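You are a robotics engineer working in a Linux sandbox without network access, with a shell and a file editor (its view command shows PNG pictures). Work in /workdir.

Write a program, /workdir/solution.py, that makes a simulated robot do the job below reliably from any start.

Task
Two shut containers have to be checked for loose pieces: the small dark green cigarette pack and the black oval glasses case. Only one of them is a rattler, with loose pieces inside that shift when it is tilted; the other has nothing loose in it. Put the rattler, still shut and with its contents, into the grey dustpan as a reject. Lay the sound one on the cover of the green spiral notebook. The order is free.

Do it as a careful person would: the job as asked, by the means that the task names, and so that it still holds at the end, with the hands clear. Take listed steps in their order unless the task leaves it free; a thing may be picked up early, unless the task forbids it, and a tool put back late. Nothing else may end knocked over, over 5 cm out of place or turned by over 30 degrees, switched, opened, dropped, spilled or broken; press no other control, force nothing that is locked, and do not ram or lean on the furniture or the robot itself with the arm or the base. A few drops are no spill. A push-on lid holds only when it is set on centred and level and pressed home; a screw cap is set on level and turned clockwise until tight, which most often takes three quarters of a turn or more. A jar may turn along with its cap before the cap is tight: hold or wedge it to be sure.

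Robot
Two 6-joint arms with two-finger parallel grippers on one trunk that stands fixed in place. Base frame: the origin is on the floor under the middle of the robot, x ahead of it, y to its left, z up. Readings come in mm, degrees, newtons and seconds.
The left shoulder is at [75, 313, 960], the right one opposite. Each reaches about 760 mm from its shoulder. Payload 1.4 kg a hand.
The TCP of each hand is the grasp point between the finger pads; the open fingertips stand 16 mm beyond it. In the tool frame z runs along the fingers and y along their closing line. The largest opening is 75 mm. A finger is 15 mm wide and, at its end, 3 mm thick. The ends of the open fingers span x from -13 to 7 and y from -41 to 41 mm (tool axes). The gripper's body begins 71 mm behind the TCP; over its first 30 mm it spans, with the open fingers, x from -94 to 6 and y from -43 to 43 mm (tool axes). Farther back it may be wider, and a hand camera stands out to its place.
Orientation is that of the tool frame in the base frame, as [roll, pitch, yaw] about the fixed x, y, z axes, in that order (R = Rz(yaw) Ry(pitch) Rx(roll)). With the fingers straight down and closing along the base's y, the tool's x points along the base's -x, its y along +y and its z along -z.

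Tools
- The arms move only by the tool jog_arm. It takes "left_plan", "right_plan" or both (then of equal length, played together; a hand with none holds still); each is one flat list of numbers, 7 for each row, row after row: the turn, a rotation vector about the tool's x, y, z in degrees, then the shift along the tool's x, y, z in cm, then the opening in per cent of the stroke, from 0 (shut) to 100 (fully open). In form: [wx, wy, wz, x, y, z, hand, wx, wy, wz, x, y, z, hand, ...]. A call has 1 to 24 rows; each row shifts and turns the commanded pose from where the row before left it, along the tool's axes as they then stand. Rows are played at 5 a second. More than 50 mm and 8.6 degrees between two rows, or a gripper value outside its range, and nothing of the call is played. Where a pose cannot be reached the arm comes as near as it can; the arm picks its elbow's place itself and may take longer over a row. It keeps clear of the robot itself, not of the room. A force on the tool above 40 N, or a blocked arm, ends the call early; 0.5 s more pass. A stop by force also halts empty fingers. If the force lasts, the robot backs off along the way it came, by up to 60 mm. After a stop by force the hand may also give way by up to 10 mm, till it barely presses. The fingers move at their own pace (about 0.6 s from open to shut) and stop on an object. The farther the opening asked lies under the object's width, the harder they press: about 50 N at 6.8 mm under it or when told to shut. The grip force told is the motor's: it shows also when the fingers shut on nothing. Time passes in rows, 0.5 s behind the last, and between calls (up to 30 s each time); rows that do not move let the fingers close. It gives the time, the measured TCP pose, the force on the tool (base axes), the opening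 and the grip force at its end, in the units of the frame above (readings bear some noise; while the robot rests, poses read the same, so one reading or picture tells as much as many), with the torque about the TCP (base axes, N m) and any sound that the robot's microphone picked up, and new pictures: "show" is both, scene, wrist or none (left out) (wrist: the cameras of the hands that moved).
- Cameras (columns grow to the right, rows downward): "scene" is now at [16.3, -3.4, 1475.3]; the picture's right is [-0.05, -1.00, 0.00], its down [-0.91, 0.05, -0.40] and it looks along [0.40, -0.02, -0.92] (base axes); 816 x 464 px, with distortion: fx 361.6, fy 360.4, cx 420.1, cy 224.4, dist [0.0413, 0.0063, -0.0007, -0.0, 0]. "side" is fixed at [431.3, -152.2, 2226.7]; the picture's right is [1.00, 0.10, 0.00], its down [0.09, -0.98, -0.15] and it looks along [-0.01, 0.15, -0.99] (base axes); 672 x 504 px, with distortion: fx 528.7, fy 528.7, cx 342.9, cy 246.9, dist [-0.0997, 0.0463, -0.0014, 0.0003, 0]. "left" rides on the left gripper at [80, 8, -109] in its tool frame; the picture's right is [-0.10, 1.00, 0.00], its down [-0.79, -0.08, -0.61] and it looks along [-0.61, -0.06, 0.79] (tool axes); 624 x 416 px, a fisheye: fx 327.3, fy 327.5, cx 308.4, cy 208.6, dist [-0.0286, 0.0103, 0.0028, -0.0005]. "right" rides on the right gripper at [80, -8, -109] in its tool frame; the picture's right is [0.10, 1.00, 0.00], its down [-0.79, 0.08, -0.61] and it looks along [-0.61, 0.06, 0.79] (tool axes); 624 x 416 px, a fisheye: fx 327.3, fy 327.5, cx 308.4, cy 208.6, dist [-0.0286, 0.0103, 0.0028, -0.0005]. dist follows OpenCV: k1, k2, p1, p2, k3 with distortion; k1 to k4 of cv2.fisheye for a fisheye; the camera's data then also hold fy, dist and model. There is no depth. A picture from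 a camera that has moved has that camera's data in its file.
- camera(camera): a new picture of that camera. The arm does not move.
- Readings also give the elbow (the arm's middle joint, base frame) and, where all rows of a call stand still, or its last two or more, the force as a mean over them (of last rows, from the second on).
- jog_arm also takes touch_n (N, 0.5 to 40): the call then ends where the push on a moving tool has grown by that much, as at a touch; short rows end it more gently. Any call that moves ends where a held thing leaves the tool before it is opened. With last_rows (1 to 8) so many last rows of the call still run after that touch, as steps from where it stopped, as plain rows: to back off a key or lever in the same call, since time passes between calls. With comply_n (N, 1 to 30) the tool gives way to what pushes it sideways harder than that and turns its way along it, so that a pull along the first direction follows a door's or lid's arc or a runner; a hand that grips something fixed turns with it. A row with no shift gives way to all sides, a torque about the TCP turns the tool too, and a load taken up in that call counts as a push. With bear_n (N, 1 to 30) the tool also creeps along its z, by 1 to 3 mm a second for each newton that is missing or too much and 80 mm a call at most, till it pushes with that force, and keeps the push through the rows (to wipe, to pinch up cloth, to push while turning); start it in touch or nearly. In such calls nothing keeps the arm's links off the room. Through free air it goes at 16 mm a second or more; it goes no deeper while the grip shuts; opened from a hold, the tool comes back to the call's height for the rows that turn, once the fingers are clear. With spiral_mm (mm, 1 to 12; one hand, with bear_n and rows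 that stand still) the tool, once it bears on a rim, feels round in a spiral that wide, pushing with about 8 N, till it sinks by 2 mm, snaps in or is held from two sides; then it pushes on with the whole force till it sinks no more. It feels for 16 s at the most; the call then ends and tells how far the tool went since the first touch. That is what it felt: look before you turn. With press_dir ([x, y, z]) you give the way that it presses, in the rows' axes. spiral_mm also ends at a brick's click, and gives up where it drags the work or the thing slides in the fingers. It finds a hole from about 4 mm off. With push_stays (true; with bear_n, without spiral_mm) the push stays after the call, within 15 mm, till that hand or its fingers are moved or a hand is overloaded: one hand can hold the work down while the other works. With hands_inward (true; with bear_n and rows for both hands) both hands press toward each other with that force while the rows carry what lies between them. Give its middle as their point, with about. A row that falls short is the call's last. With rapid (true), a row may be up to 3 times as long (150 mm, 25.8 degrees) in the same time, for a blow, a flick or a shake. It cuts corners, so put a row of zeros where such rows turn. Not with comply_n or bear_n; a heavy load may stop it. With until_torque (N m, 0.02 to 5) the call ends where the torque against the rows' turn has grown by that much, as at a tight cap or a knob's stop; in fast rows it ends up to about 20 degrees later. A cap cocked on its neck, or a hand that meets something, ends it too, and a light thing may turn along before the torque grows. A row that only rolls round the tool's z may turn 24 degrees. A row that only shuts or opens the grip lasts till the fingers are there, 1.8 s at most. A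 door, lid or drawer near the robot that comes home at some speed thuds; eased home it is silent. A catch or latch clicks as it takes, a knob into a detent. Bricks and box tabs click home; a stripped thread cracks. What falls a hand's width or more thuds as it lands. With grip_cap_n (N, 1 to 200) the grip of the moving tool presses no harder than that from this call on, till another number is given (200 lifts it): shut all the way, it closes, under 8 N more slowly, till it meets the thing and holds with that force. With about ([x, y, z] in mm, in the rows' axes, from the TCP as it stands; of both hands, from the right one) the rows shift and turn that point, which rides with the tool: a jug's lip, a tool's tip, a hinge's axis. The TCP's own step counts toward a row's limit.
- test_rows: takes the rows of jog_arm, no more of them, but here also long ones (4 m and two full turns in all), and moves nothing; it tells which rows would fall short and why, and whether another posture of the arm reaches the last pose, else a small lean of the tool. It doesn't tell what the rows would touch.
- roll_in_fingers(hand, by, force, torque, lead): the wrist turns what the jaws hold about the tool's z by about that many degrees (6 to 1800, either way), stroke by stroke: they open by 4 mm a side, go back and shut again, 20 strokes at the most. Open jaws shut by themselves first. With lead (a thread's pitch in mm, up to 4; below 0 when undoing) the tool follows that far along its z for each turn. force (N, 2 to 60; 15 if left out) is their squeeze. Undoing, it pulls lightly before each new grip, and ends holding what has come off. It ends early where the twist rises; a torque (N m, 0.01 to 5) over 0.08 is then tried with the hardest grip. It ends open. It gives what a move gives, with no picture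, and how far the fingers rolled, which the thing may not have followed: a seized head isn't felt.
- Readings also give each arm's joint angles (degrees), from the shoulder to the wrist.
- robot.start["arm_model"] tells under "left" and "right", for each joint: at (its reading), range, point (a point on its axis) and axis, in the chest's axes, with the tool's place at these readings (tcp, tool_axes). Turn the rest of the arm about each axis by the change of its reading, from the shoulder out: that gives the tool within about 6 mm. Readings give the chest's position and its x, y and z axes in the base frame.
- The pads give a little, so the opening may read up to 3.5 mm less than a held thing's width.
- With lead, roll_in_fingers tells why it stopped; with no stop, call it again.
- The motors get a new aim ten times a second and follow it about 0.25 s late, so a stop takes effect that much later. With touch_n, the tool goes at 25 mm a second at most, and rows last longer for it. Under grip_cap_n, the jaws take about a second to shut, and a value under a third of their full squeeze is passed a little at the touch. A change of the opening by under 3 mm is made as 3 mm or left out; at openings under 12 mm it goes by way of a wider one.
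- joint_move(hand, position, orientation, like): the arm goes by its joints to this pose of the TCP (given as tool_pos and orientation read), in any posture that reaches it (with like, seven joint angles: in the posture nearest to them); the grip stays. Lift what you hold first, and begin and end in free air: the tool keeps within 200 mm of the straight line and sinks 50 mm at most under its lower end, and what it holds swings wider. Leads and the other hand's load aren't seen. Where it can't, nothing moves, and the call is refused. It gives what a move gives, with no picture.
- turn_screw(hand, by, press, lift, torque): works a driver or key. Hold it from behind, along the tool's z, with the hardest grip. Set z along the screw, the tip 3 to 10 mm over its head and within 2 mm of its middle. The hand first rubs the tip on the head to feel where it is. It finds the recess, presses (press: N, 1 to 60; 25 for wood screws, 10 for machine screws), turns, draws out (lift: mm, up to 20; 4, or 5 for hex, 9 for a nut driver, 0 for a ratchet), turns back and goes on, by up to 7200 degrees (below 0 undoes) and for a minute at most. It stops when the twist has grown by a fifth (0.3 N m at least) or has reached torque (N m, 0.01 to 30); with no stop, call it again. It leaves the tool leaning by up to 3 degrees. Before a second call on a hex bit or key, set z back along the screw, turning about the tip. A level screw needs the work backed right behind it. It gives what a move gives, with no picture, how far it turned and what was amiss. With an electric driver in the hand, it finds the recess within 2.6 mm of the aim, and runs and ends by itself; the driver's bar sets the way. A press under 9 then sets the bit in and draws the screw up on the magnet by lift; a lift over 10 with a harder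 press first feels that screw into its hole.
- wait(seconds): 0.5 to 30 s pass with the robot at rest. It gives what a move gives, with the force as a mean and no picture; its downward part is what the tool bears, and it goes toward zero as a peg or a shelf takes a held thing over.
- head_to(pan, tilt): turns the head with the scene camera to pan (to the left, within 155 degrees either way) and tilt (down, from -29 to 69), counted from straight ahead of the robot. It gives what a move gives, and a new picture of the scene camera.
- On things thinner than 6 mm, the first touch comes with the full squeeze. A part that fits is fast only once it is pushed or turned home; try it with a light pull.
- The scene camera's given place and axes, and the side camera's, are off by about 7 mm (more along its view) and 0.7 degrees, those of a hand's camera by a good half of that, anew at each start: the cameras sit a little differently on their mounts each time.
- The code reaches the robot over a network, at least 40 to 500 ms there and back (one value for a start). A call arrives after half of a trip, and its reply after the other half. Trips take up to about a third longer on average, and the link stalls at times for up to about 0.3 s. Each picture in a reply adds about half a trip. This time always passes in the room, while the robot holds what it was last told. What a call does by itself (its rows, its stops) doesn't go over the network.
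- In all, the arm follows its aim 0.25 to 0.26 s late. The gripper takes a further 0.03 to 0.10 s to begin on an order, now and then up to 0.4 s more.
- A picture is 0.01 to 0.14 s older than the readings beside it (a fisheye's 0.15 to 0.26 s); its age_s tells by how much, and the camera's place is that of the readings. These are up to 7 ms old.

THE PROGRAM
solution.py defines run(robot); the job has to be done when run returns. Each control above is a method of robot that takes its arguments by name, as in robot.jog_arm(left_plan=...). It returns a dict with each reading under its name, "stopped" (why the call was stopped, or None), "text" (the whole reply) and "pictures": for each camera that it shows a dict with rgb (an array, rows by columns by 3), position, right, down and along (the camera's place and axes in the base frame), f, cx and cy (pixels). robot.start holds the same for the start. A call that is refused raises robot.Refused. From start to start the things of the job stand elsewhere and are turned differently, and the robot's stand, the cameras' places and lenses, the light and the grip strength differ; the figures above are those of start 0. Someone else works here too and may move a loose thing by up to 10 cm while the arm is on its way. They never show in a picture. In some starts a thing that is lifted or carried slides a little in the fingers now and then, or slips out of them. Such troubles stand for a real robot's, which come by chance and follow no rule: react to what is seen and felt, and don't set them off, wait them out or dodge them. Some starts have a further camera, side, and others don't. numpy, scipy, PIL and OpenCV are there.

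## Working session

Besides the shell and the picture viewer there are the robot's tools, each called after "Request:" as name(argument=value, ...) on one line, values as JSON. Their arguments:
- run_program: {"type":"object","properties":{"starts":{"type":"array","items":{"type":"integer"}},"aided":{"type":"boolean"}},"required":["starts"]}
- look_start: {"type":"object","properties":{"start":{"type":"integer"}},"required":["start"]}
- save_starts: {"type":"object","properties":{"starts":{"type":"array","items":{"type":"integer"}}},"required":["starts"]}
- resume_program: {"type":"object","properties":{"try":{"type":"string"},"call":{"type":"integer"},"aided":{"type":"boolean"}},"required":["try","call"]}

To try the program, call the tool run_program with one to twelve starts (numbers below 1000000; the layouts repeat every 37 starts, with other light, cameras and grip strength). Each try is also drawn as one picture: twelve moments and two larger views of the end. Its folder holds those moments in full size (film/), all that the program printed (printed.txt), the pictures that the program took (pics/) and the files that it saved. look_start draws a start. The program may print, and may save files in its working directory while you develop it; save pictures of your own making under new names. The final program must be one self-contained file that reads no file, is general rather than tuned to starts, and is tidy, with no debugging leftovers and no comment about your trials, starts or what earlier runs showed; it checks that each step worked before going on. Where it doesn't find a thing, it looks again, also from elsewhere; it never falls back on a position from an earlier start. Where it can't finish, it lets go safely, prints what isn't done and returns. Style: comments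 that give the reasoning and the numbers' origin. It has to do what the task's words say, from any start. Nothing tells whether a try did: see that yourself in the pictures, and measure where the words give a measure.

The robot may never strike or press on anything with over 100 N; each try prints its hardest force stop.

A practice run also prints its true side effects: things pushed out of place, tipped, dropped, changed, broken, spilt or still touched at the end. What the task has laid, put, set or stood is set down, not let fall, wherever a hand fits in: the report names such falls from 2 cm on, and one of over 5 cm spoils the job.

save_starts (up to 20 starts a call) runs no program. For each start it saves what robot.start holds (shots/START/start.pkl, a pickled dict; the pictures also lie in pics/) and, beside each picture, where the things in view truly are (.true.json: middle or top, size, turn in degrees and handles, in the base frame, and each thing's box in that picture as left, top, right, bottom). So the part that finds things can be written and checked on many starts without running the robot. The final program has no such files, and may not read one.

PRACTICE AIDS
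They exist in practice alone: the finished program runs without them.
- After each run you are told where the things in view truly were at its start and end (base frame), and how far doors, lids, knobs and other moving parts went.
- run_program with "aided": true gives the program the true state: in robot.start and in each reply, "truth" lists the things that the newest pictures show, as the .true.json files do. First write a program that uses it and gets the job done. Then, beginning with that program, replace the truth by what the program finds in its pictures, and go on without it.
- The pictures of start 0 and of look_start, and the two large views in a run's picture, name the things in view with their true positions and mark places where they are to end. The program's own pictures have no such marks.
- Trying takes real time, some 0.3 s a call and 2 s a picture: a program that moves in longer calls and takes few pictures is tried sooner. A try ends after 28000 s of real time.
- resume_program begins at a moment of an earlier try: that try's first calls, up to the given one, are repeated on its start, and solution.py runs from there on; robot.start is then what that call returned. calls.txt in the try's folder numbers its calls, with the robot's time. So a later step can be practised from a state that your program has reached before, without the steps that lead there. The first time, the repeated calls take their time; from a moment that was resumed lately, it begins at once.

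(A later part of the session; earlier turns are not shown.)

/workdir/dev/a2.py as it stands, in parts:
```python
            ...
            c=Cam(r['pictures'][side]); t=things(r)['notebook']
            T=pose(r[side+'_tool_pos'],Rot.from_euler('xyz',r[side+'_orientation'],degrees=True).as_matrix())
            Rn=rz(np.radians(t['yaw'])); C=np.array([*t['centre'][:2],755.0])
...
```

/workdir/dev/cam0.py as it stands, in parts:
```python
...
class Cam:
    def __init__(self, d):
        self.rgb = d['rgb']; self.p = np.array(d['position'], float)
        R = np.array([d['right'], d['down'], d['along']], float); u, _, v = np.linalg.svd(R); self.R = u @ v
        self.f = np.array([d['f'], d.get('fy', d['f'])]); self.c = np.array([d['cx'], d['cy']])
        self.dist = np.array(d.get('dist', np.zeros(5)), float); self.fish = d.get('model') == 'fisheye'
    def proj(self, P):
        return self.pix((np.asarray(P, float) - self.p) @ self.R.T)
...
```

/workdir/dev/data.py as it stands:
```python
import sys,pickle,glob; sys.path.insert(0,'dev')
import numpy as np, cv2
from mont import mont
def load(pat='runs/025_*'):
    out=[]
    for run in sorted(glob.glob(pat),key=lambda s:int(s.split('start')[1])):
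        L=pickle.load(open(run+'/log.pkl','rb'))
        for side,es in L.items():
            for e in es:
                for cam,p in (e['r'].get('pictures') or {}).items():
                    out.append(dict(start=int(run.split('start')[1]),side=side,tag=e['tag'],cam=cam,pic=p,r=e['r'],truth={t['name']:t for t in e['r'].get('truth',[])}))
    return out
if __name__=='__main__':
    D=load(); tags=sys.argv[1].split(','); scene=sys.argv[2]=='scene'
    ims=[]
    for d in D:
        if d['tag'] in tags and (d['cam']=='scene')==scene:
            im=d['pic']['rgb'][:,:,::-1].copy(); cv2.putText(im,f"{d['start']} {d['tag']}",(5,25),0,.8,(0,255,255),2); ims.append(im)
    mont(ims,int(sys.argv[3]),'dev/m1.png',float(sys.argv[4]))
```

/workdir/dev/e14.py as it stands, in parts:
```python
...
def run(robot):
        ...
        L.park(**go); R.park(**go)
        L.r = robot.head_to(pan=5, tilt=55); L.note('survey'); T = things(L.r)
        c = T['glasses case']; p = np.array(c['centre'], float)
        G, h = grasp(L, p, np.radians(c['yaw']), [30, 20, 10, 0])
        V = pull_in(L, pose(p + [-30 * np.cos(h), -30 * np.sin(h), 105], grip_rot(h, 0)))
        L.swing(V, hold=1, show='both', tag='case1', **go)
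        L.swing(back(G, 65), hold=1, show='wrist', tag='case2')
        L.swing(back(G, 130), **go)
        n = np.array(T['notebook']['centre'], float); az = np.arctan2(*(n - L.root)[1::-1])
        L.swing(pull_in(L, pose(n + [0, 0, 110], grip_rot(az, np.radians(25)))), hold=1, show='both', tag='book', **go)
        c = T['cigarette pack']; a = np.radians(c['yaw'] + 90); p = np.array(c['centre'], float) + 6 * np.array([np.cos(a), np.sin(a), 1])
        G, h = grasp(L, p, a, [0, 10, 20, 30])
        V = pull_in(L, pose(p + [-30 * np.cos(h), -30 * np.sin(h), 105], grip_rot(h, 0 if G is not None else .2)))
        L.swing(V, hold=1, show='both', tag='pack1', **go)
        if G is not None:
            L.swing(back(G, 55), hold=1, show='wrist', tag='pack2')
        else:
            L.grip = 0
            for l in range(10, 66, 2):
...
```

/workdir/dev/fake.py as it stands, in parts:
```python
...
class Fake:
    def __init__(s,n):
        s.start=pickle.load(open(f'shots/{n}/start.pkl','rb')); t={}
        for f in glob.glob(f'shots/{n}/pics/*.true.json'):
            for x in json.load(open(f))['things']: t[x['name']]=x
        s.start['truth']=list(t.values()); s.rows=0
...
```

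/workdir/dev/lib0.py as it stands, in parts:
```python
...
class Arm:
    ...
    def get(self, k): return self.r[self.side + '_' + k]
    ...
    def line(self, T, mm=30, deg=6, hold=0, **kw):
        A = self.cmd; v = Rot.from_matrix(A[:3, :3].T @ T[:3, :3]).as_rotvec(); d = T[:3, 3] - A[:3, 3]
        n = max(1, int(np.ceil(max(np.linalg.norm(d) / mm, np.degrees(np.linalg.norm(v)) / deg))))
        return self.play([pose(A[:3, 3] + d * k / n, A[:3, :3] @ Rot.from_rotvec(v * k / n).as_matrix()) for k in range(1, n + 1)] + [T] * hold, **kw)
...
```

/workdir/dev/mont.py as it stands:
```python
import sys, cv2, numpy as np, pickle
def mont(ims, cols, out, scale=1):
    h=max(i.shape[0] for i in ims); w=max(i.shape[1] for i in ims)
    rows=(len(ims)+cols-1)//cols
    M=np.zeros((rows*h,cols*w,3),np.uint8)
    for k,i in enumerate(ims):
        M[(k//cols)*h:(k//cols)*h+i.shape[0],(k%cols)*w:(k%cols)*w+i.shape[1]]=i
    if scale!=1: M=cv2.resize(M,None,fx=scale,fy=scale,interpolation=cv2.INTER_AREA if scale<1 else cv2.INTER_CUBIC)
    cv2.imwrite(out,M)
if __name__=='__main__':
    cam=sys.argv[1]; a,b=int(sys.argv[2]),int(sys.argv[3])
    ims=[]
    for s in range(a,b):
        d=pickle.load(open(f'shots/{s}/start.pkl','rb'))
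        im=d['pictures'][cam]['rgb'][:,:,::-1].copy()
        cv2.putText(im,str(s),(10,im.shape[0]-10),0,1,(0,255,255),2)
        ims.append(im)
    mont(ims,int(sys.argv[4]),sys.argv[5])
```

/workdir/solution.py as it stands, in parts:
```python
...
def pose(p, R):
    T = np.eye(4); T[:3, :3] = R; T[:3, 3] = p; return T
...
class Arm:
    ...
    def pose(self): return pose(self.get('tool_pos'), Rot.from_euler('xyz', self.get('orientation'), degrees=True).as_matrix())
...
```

View /workdir/dev/m1.png

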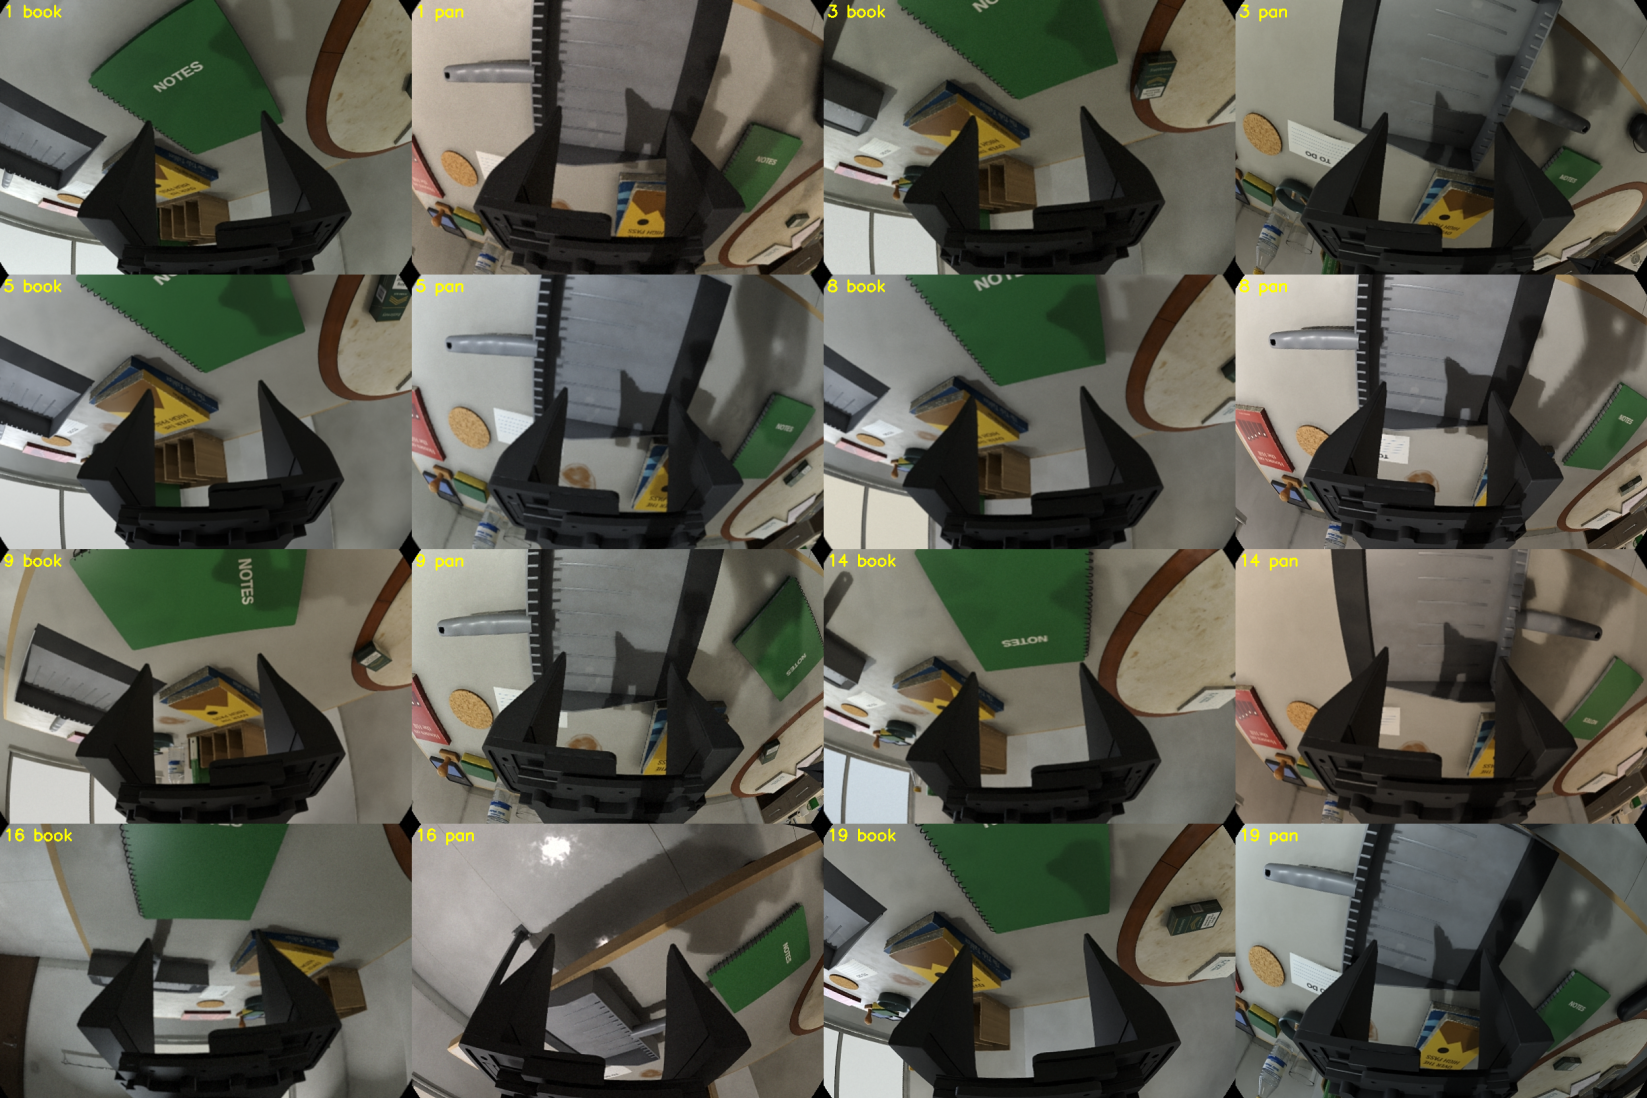

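```bash
cd /workdir; cat > dev/avg.py <<'EOF'
import sys,pickle,json,glob; sys.path.insert(0,'dev')
from cam0 import *; from mont import mont
from data import load
def patch(c,t,z,hx,hy,s,extra=0):
    a=np.radians(t['yaw']+extra); u=np.array([np.cos(a),np.sin(a),0]); v=np.array([-np.sin(a),np.cos(a),0])
    X,Y=np.meshgrid(np.arange(-hx,hx,s),np.arange(hy,-hy,-s))
    P=np.array([*t['centre'][:2],z])+X[...,None]*u+Y[...,None]*v
    uv=c.proj(P).astype(np.float32); return cv2.remap(c.rgb[:,:,::-1],uv[...,0],uv[...,1],cv2.INTER_LINEAR)
def grid(im,hx,hy,s,step):
    im=im.astype(np.uint8).copy()
    for x in range(-hx//step*step,hx,step):
        cv2.line(im,(int((x+hx)/s),0),(int((x+hx)/s),8),(0,0,255),1); cv2.putText(im,str(x),(int((x+hx)/s)-10,20),0,.35,(0,0,255),1)
    for y in range(-hy//step*step,hy,step):
        cv2.line(im,(0,int((hy-y)/s)),(8,int((hy-y)/s)),(0,0,255),1); cv2.putText(im,str(y),(10,int((hy-y)/s)+4),0,.35,(0,0,255),1)
    return im
ims=[]
D=load()
for name,z,hx,hy,s,step in(('dustpan',746,200,200,.75,40),('dustpan',795,200,200,.75,40)):
    for src in('side','scene'):
        A=[]
        if src=='side':
            for n in range(37):
                d=pickle.load(open(f'shots/{n}/start.pkl','rb'))['pictures']
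                if 'side' not in d: continue
                T={x['name']:x for x in json.load(open(f'shots/{n}/pics/000_side.true.json'))['things']}
                if name in T and n in (10,11,19,22,26,30): A.append(patch(Cam(d['side']),T[name],z,hx,hy,s))
            ims.append(grid(A[1],hx,hy,s,step))
        else:
            d=[d for d in D if d['tag']=='survey' and d['start']==5][0]
            ims.append(grid(patch(Cam(d['pic']),d['truth'][name],z,hx,hy,s),hx,hy,s,step))
d=[d for d in D if d['tag']=='drag' and d['start']==8 and d['cam']=='left'][0]
ims.append(grid(patch(Cam(d['pic']),d['truth']['cigarette pack'],764,80,80,.3,90),80,80,.3,20))
d=[d for d in D if d['tag']=='survey' and d['start']==5][0]
ims.append(grid(patch(Cam(d['pic']),d['truth']['notebook'],756,160,160,.6,90),160,160,.6,40))
mont(ims,3,'dev/m1.png')
print(d['truth']['dustpan'],d['truth']['notebook'])
EOF
python dev/avg.py
```

```text
{'name': 'dustpan', 'centre': [423.0, -318.0, 775.0], 'size': [343.0, 245.0, 64.0], 'yaw': 90.0, 'tilt': 0, 'foot_top_z': [743.0, 807.0], 'handles': [[423.0, -437.0, 792.0]]} {'name': 'notebook', 'centre': [530.0, 70.0, 749.0], 'size': [155.0, 210.0, 13.0], 'yaw': 90.0, 'tilt': 0, 'foot_top_z': [743.0, 756.0]}
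```

View /workdir/dev/m1.png

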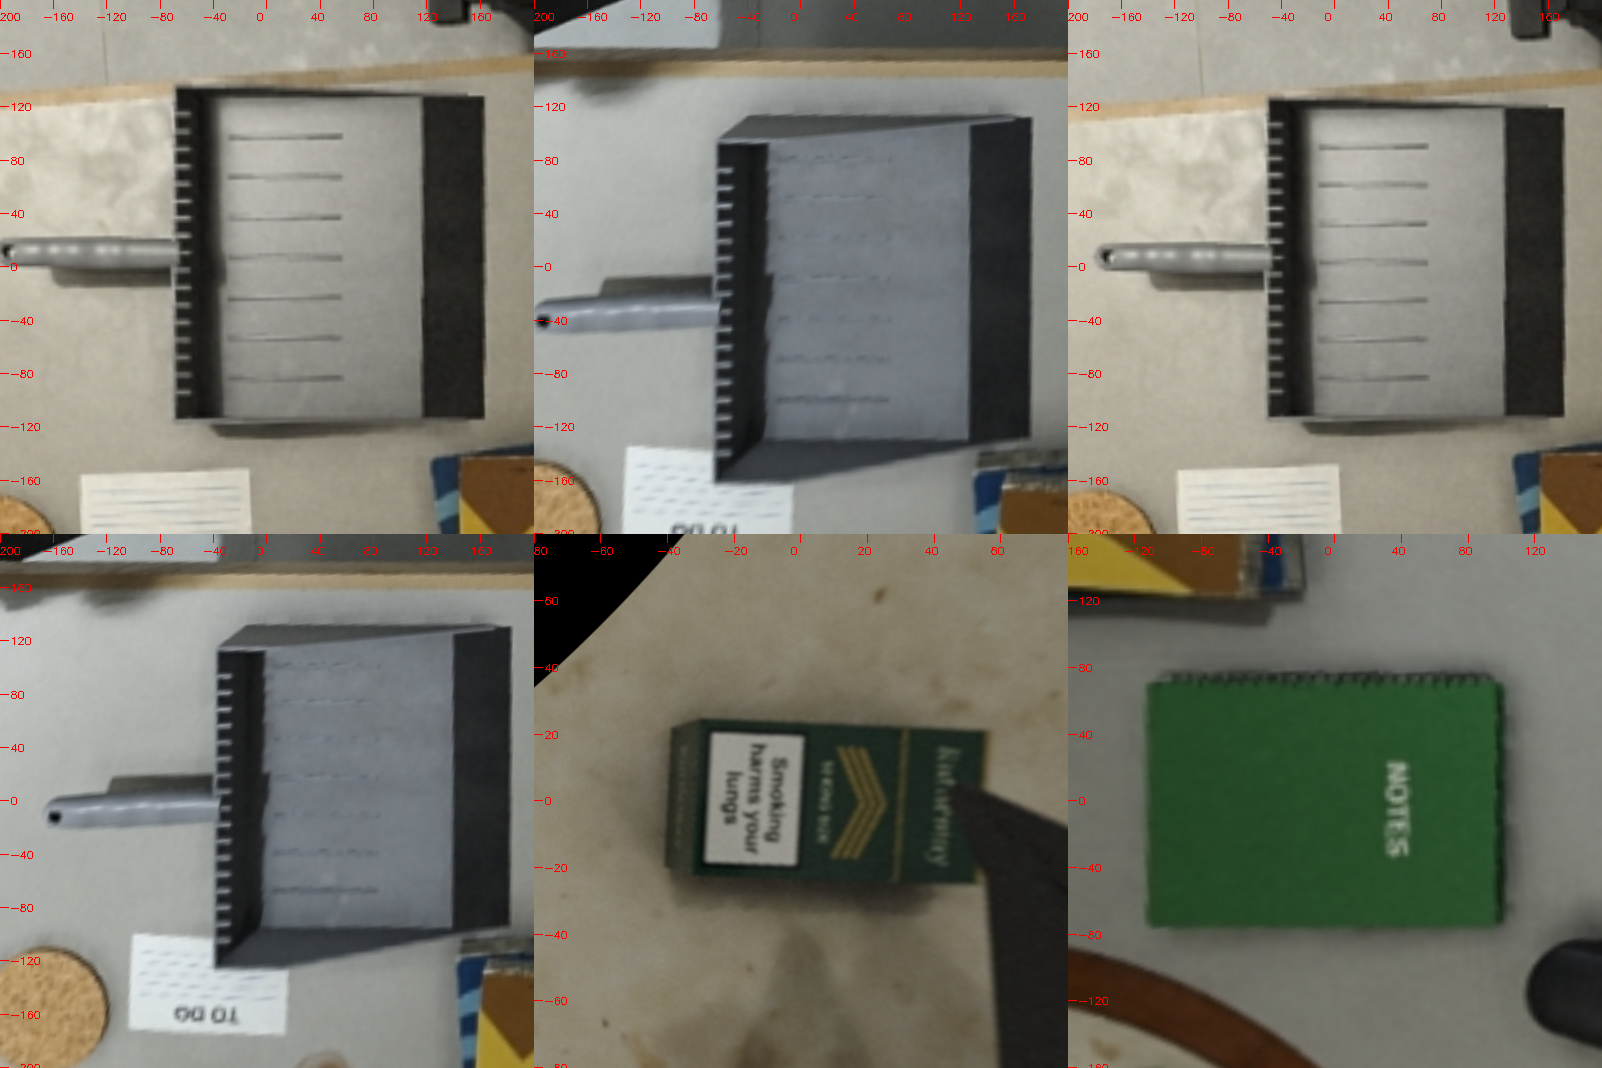

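```bash
cd /workdir
cat > dev/fing.py <<'EOF'
import sys,pickle; sys.path.insert(0,'dev')
from cam0 import *; from lib0 import *; from mont import mont
ims=[]
for side in('left','right'):
  for plane in('x','y'):
    A=[]
    for n in range(40):
        d=pickle.load(open(f'shots/{n}/start.pkl','rb')); c=Cam(d['pictures'][side])
        T=pose(d[side+'_tool_pos'],Rot.from_euler('xyz',d[side+'_orientation'],degrees=True).as_matrix())
        if plane=='x':
            Y,Z=np.meshgrid(np.arange(-100,100,.25),np.arange(30,-95,-.25)); P=np.stack([np.full_like(Y,6.5),Y,Z],-1)
        else:
            X,Z=np.meshgrid(np.arange(-140,60,.25),np.arange(30,-95,-.25)); P=np.stack([X,np.full_like(X,37.5*(-1 if side=='left' else 1)),Z],-1)
        uv=c.proj(P@T[:3,:3].T+T[:3,3]).astype(np.float32)
        A.append(cv2.remap(c.rgb[:,:,::-1],uv[...,0],uv[...,1],cv2.INTER_LINEAR))
    im=(np.clip(np.median(A,0)/160,0,1)**.6*255).astype(np.uint8); x0=-100 if plane=='x' else -140
    for x in range(x0,x0+200,10):
        u=int((x-x0)*4); cv2.line(im,(u,0),(u,500),(0,0,255) if x%50==0 else (160,120,120),1); cv2.putText(im,str(x),(u-12,12),0,.35,(0,255,255),1)
    for z in range(30,-95,-10):
        v=(30-z)*4; cv2.line(im,(0,v),(800,v),(160,120,120),1); cv2.putText(im,str(z),(2,v-2),0,.35,(0,255,255),1)
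    ims.append(im)
mont(ims,2,'dev/m1.png')
EOF
python dev/fing.py
```

```text
(no output)
```

View /workdir/dev/m1.png

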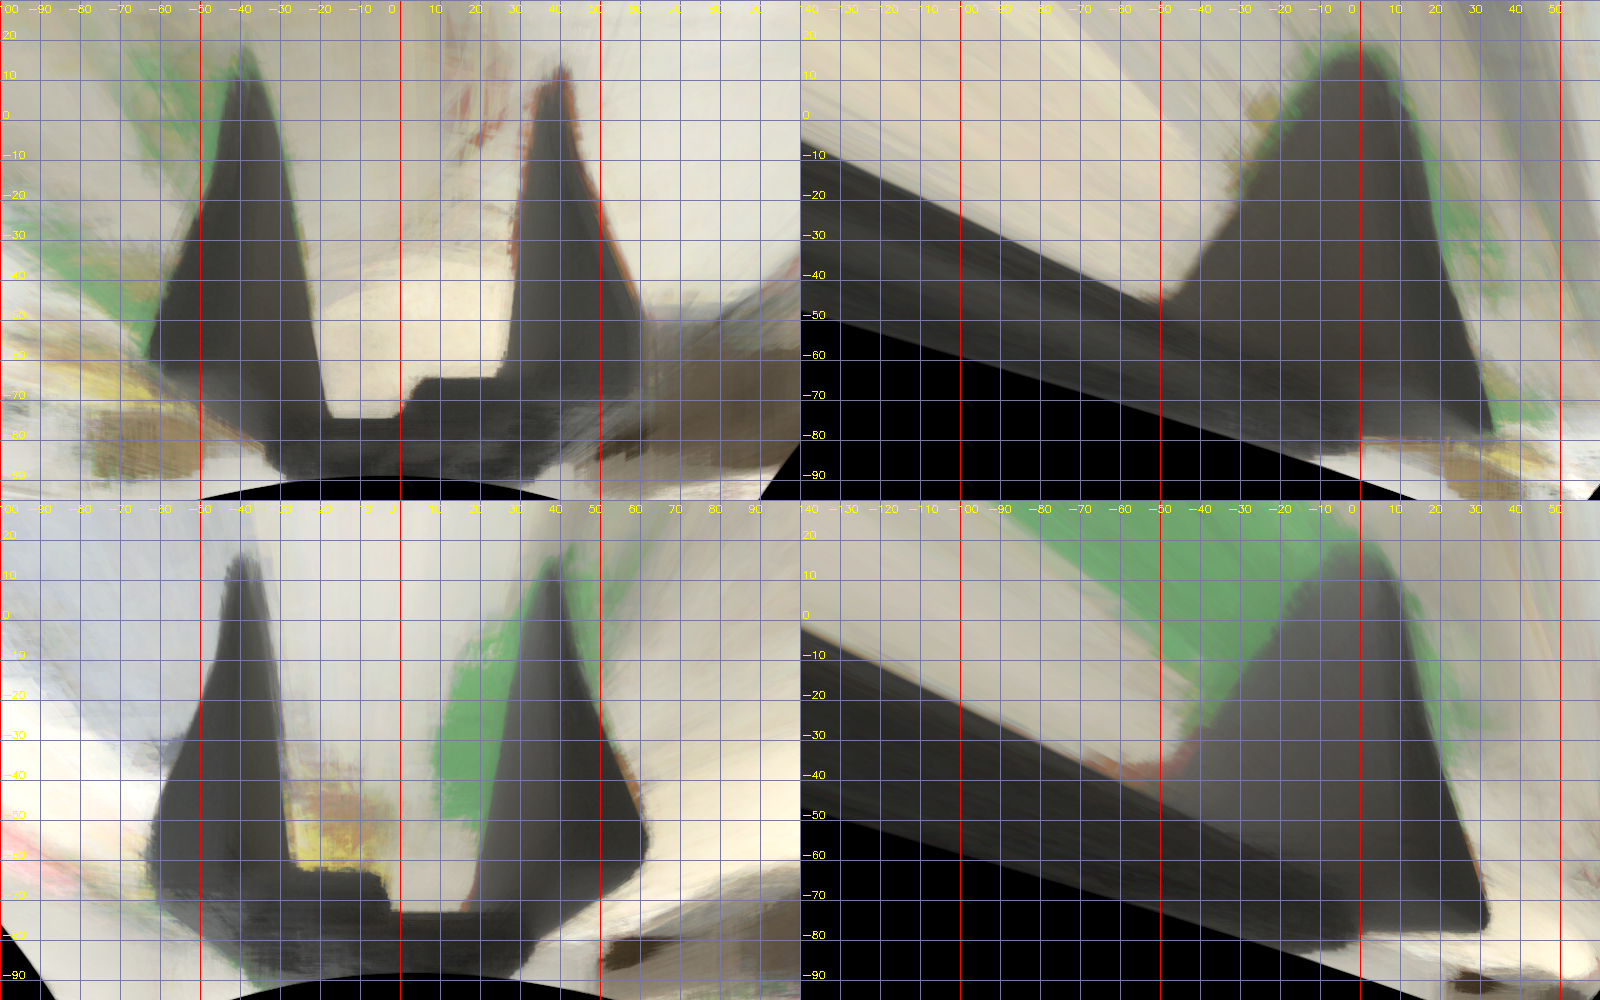

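```bash
mkdir -p /workdir/src; cd /workdir; cat > src/a_head.py <<'EOF'
"""Check two shut containers for loose pieces and sort them.

Lengths are in mm, angles in radians and places in the robot's base frame, unless a comment says
otherwise. A pose is a 4 x 4 matrix.
"""
from dataclasses import dataclass, replace

import cv2
import numpy as np
from scipy.spatial.transform import Rotation

rad = np.radians
UP = np.array([0.0, 0.0, 1.0])
DESK = 743.0        # height of the desk and of the round top beside it


# ---------------------------------------------------------------------------------- geometry

def turn(axis, angle):
    """Rotation matrix about the x, y or z axis (0, 1 or 2)."""
    c, s = np.cos(angle), np.sin(angle)
    i, j = (axis + 1) % 3, (axis + 2) % 3
    matrix = np.eye(3)
    matrix[i, i], matrix[i, j], matrix[j, i], matrix[j, j] = c, -s, s, c
    return matrix


def pose(place, axes):
    matrix = np.eye(4)
    matrix[:3, :3], matrix[:3, 3] = axes, place
    return matrix


def apply(frame, points):
    return np.asarray(points, float) @ frame[:3, :3].T + frame[:3, 3]


def shifted(frame, step):
    return pose(frame[:3, 3] + step, frame[:3, :3])


def wrap(angle):
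    return (angle + np.pi) % (2 * np.pi) - np.pi


def bearing(vector):
    return np.arctan2(vector[1], vector[0])


def apart(a, b):
    """Distance of two places, seen from above."""
    return float(np.hypot(a[0] - b[0], a[1] - b[1]))


def rectangle(x0, x1, half_width, z):
    """Closed loop that runs anticlockwise, seen from above."""
    return np.array([[x0, -half_width, z], [x1, -half_width, z], [x1, half_width, z],
                     [x0, half_width, z], [x0, -half_width, z]], float)


def along(line, count):
    """That many evenly spaced points on a polyline."""
    run = np.r_[0, np.cumsum(np.linalg.norm(np.diff(line, axis=0), axis=1))]
    at = np.linspace(0, run[-1], count)
    return np.stack([np.interp(at, run, line[:, k]) for k in range(line.shape[1])], axis=1)


EOF
cat > src/b_things.py <<'EOF'
# ------------------------------------------------------------------------------------ things

DARK, GREEN, ANY = range(3)     # what an edge's left side has more of; ANY: a step either way


@dataclass(frozen=True, eq=False)
class Kind:
    """Shape of a thing, measured in close pictures.

    Its x runs along its length, and its origin lies under its middle.
    """
    name: str
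    size: tuple
    hull: np.ndarray = None     # points of a dark convex body, whose silhouette is looked for
    lines: tuple = ()           # (polyline, DARK / GREEN / ANY) of further edges
    level: float = 0.0          # height at which most of its edges lie
    two_ended: bool = False     # whether its two ends look different


def rounded_body(length, width, height, plan, section):
    """Points on a superellipsoid; the two exponents tell how square its plan and section are."""
    def power(value, exponent):
        return np.sign(value) * np.abs(value) ** (2 / exponent)
    around, up = np.meshgrid(np.linspace(0, 2 * np.pi, 64, endpoint=False), np.linspace(-1.57, 1.57, 21))
    inset = width / 2 * (1 - power(np.cos(up), section))
    end = 0.62 * width - inset
    x = np.sign(np.cos(around)) * (length / 2 - 0.62 * width) + end * power(np.cos(around), plan)
    y = (width / 2 - inset) * power(np.sin(around), plan)
    return np.stack([x, y, height / 2 * (1 + power(np.sin(up), section))], axis=-1).reshape(-1, 3)


PACK = Kind('cigarette pack', (88, 46, 21), level=21, two_ended=True,
            hull=np.vstack([rectangle(-44, 44, 23, 0), rectangle(-44, 44, 23, 21)]),
            lines=((rectangle(-41.5, -12.5, 20, 21)[::-1], DARK),))         # its white label
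CASE = Kind('glasses case', (159, 62, 40), level=20, hull=rounded_body(159, 62, 40, 2.2, 2.6))
NOTEBOOK = Kind('notebook', (210, 152, 13), level=12, lines=((rectangle(-105, 105, 75, 12), GREEN),))
DUSTPAN = Kind('dustpan', (214, 242, 60), level=2, two_ended=True, lines=(
    (rectangle(62, 107, 120, 2), DARK),                                      # rubber lip
    (np.array([[85, 121, 3], [-107, 121, 58], [-107, -121, 58], [85, -121, 3]], float), ANY),  # rim
    (np.array([[60, 121, 0], [-95, 121, 0]], float), ANY),                   # feet of the side walls
    (np.array([[60, -121, 0], [-95, -121, 0]], float), ANY)))


@dataclass(frozen=True, eq=False)
class Thing:
    kind: Kind
    place: np.ndarray
    yaw: float

    @property
    def frame(self):
        return pose(self.place, turn(2, self.yaw))


EOF
cat > src/c_vision.py <<'EOF'
# ------------------------------------------------------------------------------------ vision

class View:
    """A picture with its camera's geometry and a mask of the pixels that can be used."""

    def __init__(self, picture):
        self.place = np.array(picture['position'], float)
        u, _, v = np.linalg.svd(np.array([picture['right'], picture['down'], picture['along']], float))
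        self.axes = u @ v
        self.focal = np.array([picture['f'], picture.get('fy', picture['f'])])
        self.centre = np.array([picture['cx'], picture['cy']])
        self.dist = np.array(picture.get('dist', np.zeros(5)), float)
        self.fisheye = picture.get('model') == 'fisheye'
        # Logarithms make edges equally strong in bright and dim light; the 6 calms the grain of black.
        rgb = np.asarray(picture['rgb'], np.float32)
        self.log = np.log(cv2.GaussianBlur(rgb, (0, 0), 0.6) + 6)
        self.features = np.dstack([-self.log.max(axis=2),
                                   self.log[..., 1] - np.maximum(self.log[..., 0], self.log[..., 2])])
        self.usable = np.zeros(rgb.shape[:2], np.uint8)
        self.usable[2:-2, 2:-2] = 1
        if self.fisheye:        # the corners beyond 64 degrees are black
            v, u = np.indices(self.usable.shape)
            self.usable[np.hypot(u - self.centre[0], v - self.centre[1]) > 1.03 * self.focal[0]] = 0

    def pixels(self, points):
        q = (np.asarray(points, float) - self.place) @ self.axes.T
        k = self.dist
        if self.fisheye:
            r = np.maximum(np.hypot(q[..., 0], q[..., 1]), 1e-9)
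            t = np.arctan2(r, q[..., 2])
            xy = q[..., :2] * (t * np.polyval([k[3], k[2], k[1], k[0], 1], np.minimum(t * t, 1.5)) / r)[..., None]
        else:
            x, y = (q[..., i] / np.maximum(q[..., 2], 1.0) for i in (0, 1))
            r2 = np.minimum(x * x + y * y, 3.0)     # the lens model holds only inside the picture
            g = np.polyval([k[4], k[1], k[0], 1], r2)
            xy = np.stack([x * g + 2 * k[2] * x * y + k[3] * (r2 + 2 * x * x),
                           y * g + 2 * k[3] * x * y + k[2] * (r2 + 2 * y * y)], axis=-1)
        return np.clip(xy * self.focal + self.centre, -5000, 5000)

    def sample(self, image, pixels):
        """The image's values at a 2-D array of pixels, and whether each of them can be used."""
        u, v = (np.ascontiguousarray(pixels[..., i], np.float32) for i in (0, 1))
        return (cv2.remap(image, u, v, cv2.INTER_LINEAR, borderMode=cv2.BORDER_REPLICATE),
                cv2.remap(self.usable, u, v, cv2.INTER_NEAREST) > 0)

    def hide(self, points, margin=4):
        """Mask whatever lies behind the convex hull of these points."""
        hull = cv2.convexHull(np.round(self.pixels(points)).astype(np.int32))
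        cv2.fillConvexPoly(self.usable, hull, 0)
        cv2.polylines(self.usable, [hull], True, 0, 2 * margin)


def cut(lines, spacing):
    """Cut polylines into short pieces: their starts, their ends and their sort of edge."""
    starts, ends, sorts = [], [], []
    for line, sort in lines:
        points = along(line, 2 + int(np.linalg.norm(np.diff(line, axis=0), axis=1).sum() / spacing))
        starts.append(points[:-1])
        ends.append(points[1:])
        sorts += [sort] * (len(points) - 1)
    return np.vstack(starts), np.vstack(ends), np.array(sorts)


def edges_of(kind, eye, pieces):
    """The edges that a thing shows to a camera at `eye`, both in the thing's own frame."""
    lines = list(kind.lines)
    if kind.hull is not None:
        sight = -eye / np.linalg.norm(eye)
        right = np.cross(sight, [1.0, 0.0, 0.0])
        right /= np.linalg.norm(right)
        q = (kind.hull - eye) @ np.array([right, np.cross(right, sight), sight]).T
        rim = cv2.convexHull((1000 * q[:, :2] / q[:, 2:]).astype(np.float32), returnPoints=False).ravel()
        lines.append((kind.hull[np.r_[rim, rim[0]]], DARK))
    return cut(lines, 2 * (kind.size[0] + kind.size[1]) / pieces)


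def fit_edges(view, edges, project, spread, reaches):
    """Adjust parameters until a model's edges lie on the picture's.

    edges(p) gives the model's pieces of edge, project(p, points) their pixels. The parameters start
    at zero and are held there with the standard deviations `spread`. Each round looks for edges as
    many pixels to either side as `reaches` says. Returns the parameters, the share of the model's
    edges that is in view, and the share of those that the picture confirms.
    """
    spread = np.asarray(spread, float)
    p = np.zeros(len(spread))
    for reach in reaches:
        starts, ends, sorts = edges(p)
        middles = (starts + ends) / 2
        at = project(p, middles)
        run = project(p, ends) - project(p, starts)
        normal = run[:, ::-1] * [1, -1] / np.maximum(np.linalg.norm(run, axis=1), 1e-6)[:, None]
        steps = np.arange(-reach - 1.5, reach + 1.6, 0.5)
        profile, usable = view.sample(view.features, at[:, None] + steps[:, None] * normal[:, None])
        profile = np.where((sorts == GREEN)[:, None], profile[..., 1], profile[..., 0])
        rise = (profile[:, 6:] - profile[:, :-6]) * (usable[:, 6:] & usable[:, :-6])     # over 3 pixels
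        rise[sorts == ANY] = np.abs(rise[sorts == ANY])
        steps = steps[3:-3]
        best = np.argmax(rise * np.exp(-0.5 * (steps / (reach + 2)) ** 2), axis=1)
        rows = np.arange(len(best))
        peak = np.clip(rise - 0.6 * rise[rows, best][:, None], 0, None) * (np.abs(steps - steps[best][:, None]) <= 2)
        offset = peak @ steps / np.maximum(peak.sum(axis=1), 1e-9)
        seen = usable[:, usable.shape[1] // 2]
        found = seen & (rise[rows, best] > 0.12)        # about three times the grain
        slope = np.stack([((project(p + 0.01 * step, middles) - at) * normal).sum(axis=1) / 0.01
                          for step in np.diag(spread)], axis=1)
        change = np.zeros(len(p))
        for scale in np.geomspace(reach, max(reach / 5, 0.7), 6):
            # Stray edges (shadows, print, the case's strap) fade as the scale shrinks. Neighbouring
            # pieces err alike, so each counts as uncertain by three times the scale.
            weight = found / (1 + ((offset - slope @ change) / scale) ** 2) ** 2 / (3 * scale) ** 2
            change = np.linalg.solve(slope.T * weight @ slope + np.eye(len(p)), slope.T * weight @ offset - p / spread)
        p = p + change * spread
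    confirmed = found & (np.abs(offset - slope @ change) < 1.6)
    return p, seen.mean(), confirmed.sum() / max(seen.sum(), 1)


@dataclass(frozen=True, eq=False)
class Sighting:
    thing: Thing
    tilt: np.ndarray        # rotation from the camera's reported axes to its true ones
    seen: float
    confirmed: float


def refine(view, thing, pivot=None, reaches=(6, 4, 3, 3)):
    """Fit a thing that lies level near this guess.

    With a pivot (the TCP, for a hand's camera) its height and the hand's tilt are fitted too: the
    hand truly lies up to 13 mm and 6 degrees from its reading.
    """
    def decode(p):
        if pivot is None:
            return replace(thing, place=thing.place + [p[0], p[1], 0], yaw=thing.yaw + p[2]), np.eye(3)
        return (replace(thing, place=thing.place + [p[0], p[1], p[3]], yaw=thing.yaw + p[2]),
                Rotation.from_rotvec([p[4], p[5], 0]).as_matrix())

    def frame(p):
        moved, tilt = decode(p)
        return moved.frame if pivot is None else pose(pivot - tilt.T @ pivot, tilt.T) @ moved.frame

    spread = [30, 30, 0.3] + ([] if pivot is None else [10, rad(3), rad(3)])
    p, seen, confirmed = fit_edges(
        view, lambda p: edges_of(thing.kind, apply(np.linalg.inv(frame(p)), view.place), 120),
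        lambda p, points: view.pixels(apply(frame(p), points)), spread, reaches)
    return Sighting(*decode(p), seen, confirmed)


class Plan:
    """A picture laid flat on a level plane: a square of cells, rows along x and columns along y."""

    def __init__(self, view, middle, radius, cell):
        self.cell = cell
        ticks = np.arange(-radius, radius + cell, cell)
        self.places = np.asarray(middle, float) + np.stack(
            [*np.meshgrid(ticks, ticks, indexing='ij'), np.zeros((len(ticks),) * 2)], axis=-1)
        self.pixels = view.pixels(self.places)


def candidates(view, kind, middle, radius, count):
    """The likeliest poses of a thing within a radius: its edges are slid and turned over the plan."""
    cell = 3.0 if kind is PACK else 5.0
    pad = int((0.5 * np.hypot(*kind.size[:2]) + 60) / cell)
    plan = Plan(view, middle + kind.level * UP, radius + pad * cell, cell)
    features, usable = view.sample(cv2.GaussianBlur(view.features, (0, 0), 1.5 if view.fisheye else 0.4), plan.pixels)
    features = cv2.GaussianBlur(features, (0, 0), 1.0)
    usable = cv2.erode(usable.astype(np.uint8), np.ones((3, 3)))
    slopes = [[np.float32(usable * g) for g in np.gradient(features[..., k])] for k in (0, 1)]
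    matches = {}

    def match(sort, sector):
        """How well each cell suits an edge that faces this way; capped, so no one edge rules."""
        if (sort, sector) not in matches:
            gx, gy = slopes[int(sort == GREEN)]
            c, s = np.float32(np.cos(sector * np.pi / 18)), np.float32(np.sin(sector * np.pi / 18))
            across, aslant = gx * c + gy * s, np.abs(gy * c - gx * s)
            fit = (0.5 * np.abs(across) if sort == ANY else across) - 0.5 * aslant
            matches[sort, sector] = np.clip(fit / 0.12, 0, 1)
        return matches[sort, sector]

    side = len(usable) - 2 * pad
    best, best_yaw = np.zeros((side, side), np.float32), np.zeros((side, side))
    for yaw in np.arange(0, 2 * np.pi if kind.two_ended else np.pi, rad(9 if kind is PACK else 4)):
        frame = Thing(kind, middle, yaw).frame
        starts, ends, sorts = edges_of(kind, apply(np.linalg.inv(frame), view.place), 28)
        rays = apply(frame, np.stack([starts, ends])) - view.place
        flat = view.place + rays * (middle[2] + kind.level - view.place[2]) / rays[..., 2:] - middle
        score = np.zeros_like(best)
        for start, end, sort in zip(*flat, sorts):
            i, j = pad + np.clip(np.round((start + end)[:2] / 2 / cell).astype(int), -pad, pad)
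            score += match(sort, int(round(bearing(end - start) * 18 / np.pi + 9)) % 36)[i:i + side, j:j + side]
        best_yaw[score / len(sorts) > best] = yaw
        best = np.maximum(best, score / len(sorts))
    found = []
    for _ in range(count):
        i, j = np.unravel_index(np.argmax(best), best.shape)
        found.append(Thing(kind, plan.places[i + pad, j + pad] - kind.level * UP, best_yaw[i, j]))
        cv2.circle(best, (int(j), int(i)), int(kind.size[1] / 3 / cell), 0, -1)
    return found


EOF
cat > dev/vt.py <<'EOF'
import sys,pickle,json,glob,time; sys.path.insert(0,'dev')
exec(''.join(open(f).read() for f in sorted(glob.glob('src/[a-c]_*.py'))))
from data import load; from mont import mont
KINDS=[PACK,CASE,NOTEBOOK,DUSTPAN]
def true_thing(kind,t):
    yaw=rad(t['yaw']+(90 if kind in(PACK,NOTEBOOK) else 0)); p=np.array([*t['centre'][:2],t['foot_top_z'][0]])
    if kind is CASE and abs(p[2]-DESK)<3: p[2]=DESK
    return Thing(kind,p+turn(2,yaw)[:,0]*{PACK:6,DUSTPAN:64.5}.get(kind,0),yaw)
def draw(im,view,s,pivot=None,col=(0,255,255),k=1,off=(0,0)):
    F=s.thing.frame if pivot is None else pose(pivot-s.tilt.T@pivot,s.tilt.T)@s.thing.frame
    a,b,_=edges_of(s.thing.kind,apply(np.linalg.inv(F),view.place),80)
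    for u in (view.pixels(apply(F,a))-off+.5)*k: cv2.circle(im,(int(u[0]),int(u[1])),1,col,-1)
def err(a,b):
    dy=wrap(a.yaw-b.yaw) if a.kind.two_ended else wrap(2*(a.yaw-b.yaw))/2
    return np.r_[a.place-b.place,np.degrees(dy)]
def scenes():
    out=[(f"s{d['start']}",d['pic'],d['truth']) for d in load() if d['tag']=='survey']
    for n in range(37):
        d=pickle.load(open(f'shots/{n}/start.pkl','rb'))['pictures']['scene']
        out.append((str(n),d,{x['name']:x for x in json.load(open(f'shots/{n}/pics/000_scene.true.json'))['things']}))
    return out
EOF
cat > dev/t1.py <<'EOF'
exec(open('dev/vt.py').read())
np.set_printoptions(precision=2,suppress=True,linewidth=200)
for name,pic,T in scenes()[:8]:
    v=View(pic)
    for k in KINDS:
        t0=time.time(); C=candidates(v,k,np.array([550,50,DESK]),620,5); S=[refine(v,c) for c in C]; tt=true_thing(k,T[k.name])
        print(name,k.name[:6],'%.1fs'%(time.time()-t0),' '.join('%s%.2f'%('*' if apart(s.thing.place,tt.place)<30 else '',s.confirmed) for s in S),err(S[0].thing,tt).round(1))
EOF
python dev/t1.py
```

```text
s1 cigare 0.3s *0.92 0.36 0.51 0.40 0.48 [17.2 19.3  0.  -2.3]
s1 glasse 0.1s *1.00 0.40 0.40 0.37 0.79 [13.3 14.9  0.   0.4]
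s1 notebo 0.1s *1.00 0.47 0.45 0.42 0.49 [11.1 18.3  0.  -0.2]
s1 dustpa 0.2s *0.80 0.44 0.38 0.38 0.31 [14.2 13.2  0.  -0.2]
s3 cigare 0.2s 0.49 0.42 0.44 0.31 0.29 [-389.    28.4    0.   111.6]
s3 glasse 0.1s *1.00 0.55 0.38 *1.00 0.76 [-7.3 -0.4  0.   0.1]
s3 notebo 0.1s *1.00 0.48 0.44 0.43 0.42 [-13.4   2.    0.   -0.1]
s3 dustpa 0.2s *0.76 0.55 0.48 0.35 0.30 [-7.4  2.7  0.  -0.1]
s5 cigare 0.2s *0.96 0.35 0.35 0.45 0.52 [ 9.1 -2.8  0.  -0.2]
s5 glasse 0.1s *0.89 0.40 0.39 0.32 0.72 [ 9.5 -3.   0.   0.3]
s5 notebo 0.1s *1.00 0.48 0.42 0.35 0.33 [ 5.5  1.6  0.  -0.1]
s5 dustpa 0.2s *0.79 0.48 0.31 0.47 0.34 [ 9.   0.2  0.  -0.2]
s8 cigare 0.2s *0.94 0.39 0.38 0.38 0.42 [12.7 -0.1  0.   0.6]
s8 glasse 0.1s *0.99 0.40 0.39 *0.98 0.40 [ 5.8  3.9  0.  -0.6]
s8 notebo 0.1s *0.80 0.49 0.45 0.46 0.49 [-0.5  1.   0.  -1.2]
s8 dustpa 0.2s *0.70 0.44 0.40 0.33 0.53 [ 0.8 -4.3  0.  -1. ]
s9 cigare 0.3s *0.85 0.38 0.40 0.40 0.51 [5.6 8.8 0.  0.9]
s9 glasse 0.1s *1.00 *0.44 0.38 0.42 0.74 [-1.2 11.5  0.  -1.4]
s9 notebo 0.1s *1.00 0.51 0.51 0.44 0.39 [ 0.3  3.6  0.  -0.5]
s9 dustpa 0.2s *0.84 0.52 0.48 0.48 0.42 [-2.3  1.4  0.   0.4]
s14 cigare 0.2s *0.89 0.34 0.26 0.51 0.51 [9.6 6.4 0.  1.1]
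s14 glasse 0.1s *1.00 *1.00 0.75 0.53 0.41 [ 5.4  4.4  0.  -0.5]
s14 notebo 0.1s *1.00 0.51 0.55 0.46 0.35 [ 1.  -0.3  0.  -0.1]
s14 dustpa 0.2s *0.63 0.33 0.54 0.55 0.29 [4.9 0.3 0.  0.2]
s16 cigare 0.2s 0.57 0.39 0.55 0.36 0.48 [ 226.2 -644.9    0.    32.9]
s16 glasse 0.1s *1.00 0.47 0.64 0.63 *1.00 [ 8.1  8.9  0.  -0.2]
s16 notebo 0.1s *1.00 0.42 0.49 0.44 0.42 [ 7.3  7.5  0.  -0.4]
s16 dustpa 0.2s *0.73 0.47 0.38 0.31 0.29 [4.6 1.5 0.  0.9]
s19 cigare 0.2s *0.92 0.52 0.56 0.34 0.47 [6.7 4.1 0.  1.6]
s19 glasse 0.1s *1.00 0.44 0.40 0.33 0.71 [2.1 1.4 0.  0.4]
s19 notebo 0.1s *0.80 0.49 0.47 0.29 0.26 [-0.4  3.5  0.   0.7]
s19 dustpa 0.2s *0.73 0.45 0.52 0.51 0.43 [ 9.4 -3.1  0.   0.2]
```

```bash
cd /workdir; cat > dev/t2.py <<'EOF'
exec(open('dev/vt.py').read())
ims=[]
for name,pic,T in scenes():
    if PACK.name not in T: continue
    v=View(pic); tt=true_thing(PACK,T[PACK.name]); u=v.pixels(tt.place+[0,0,10]).astype(int)
    im=cv2.getRectSubPix(pic['rgb'][:,:,::-1].copy(),(56,56),tuple(map(float,u)))
    im=cv2.resize(im,None,fx=3,fy=3,interpolation=cv2.INTER_CUBIC)
    C=candidates(v,PACK,np.array([550,50,DESK]),620,5); S=[refine(v,c) for c in C]
    r=[(i,s.confirmed) for i,s in enumerate(S) if apart(s.thing.place,tt.place)<35]
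    cv2.putText(im,name+(' %d %.2f'%r[0] if r else ' miss'),(3,14),0,.5,(0,0,255),1); ims.append(im)
mont(ims,9,'dev/m1.png')
EOF
python dev/t2.py
```

```text
(no output)
```

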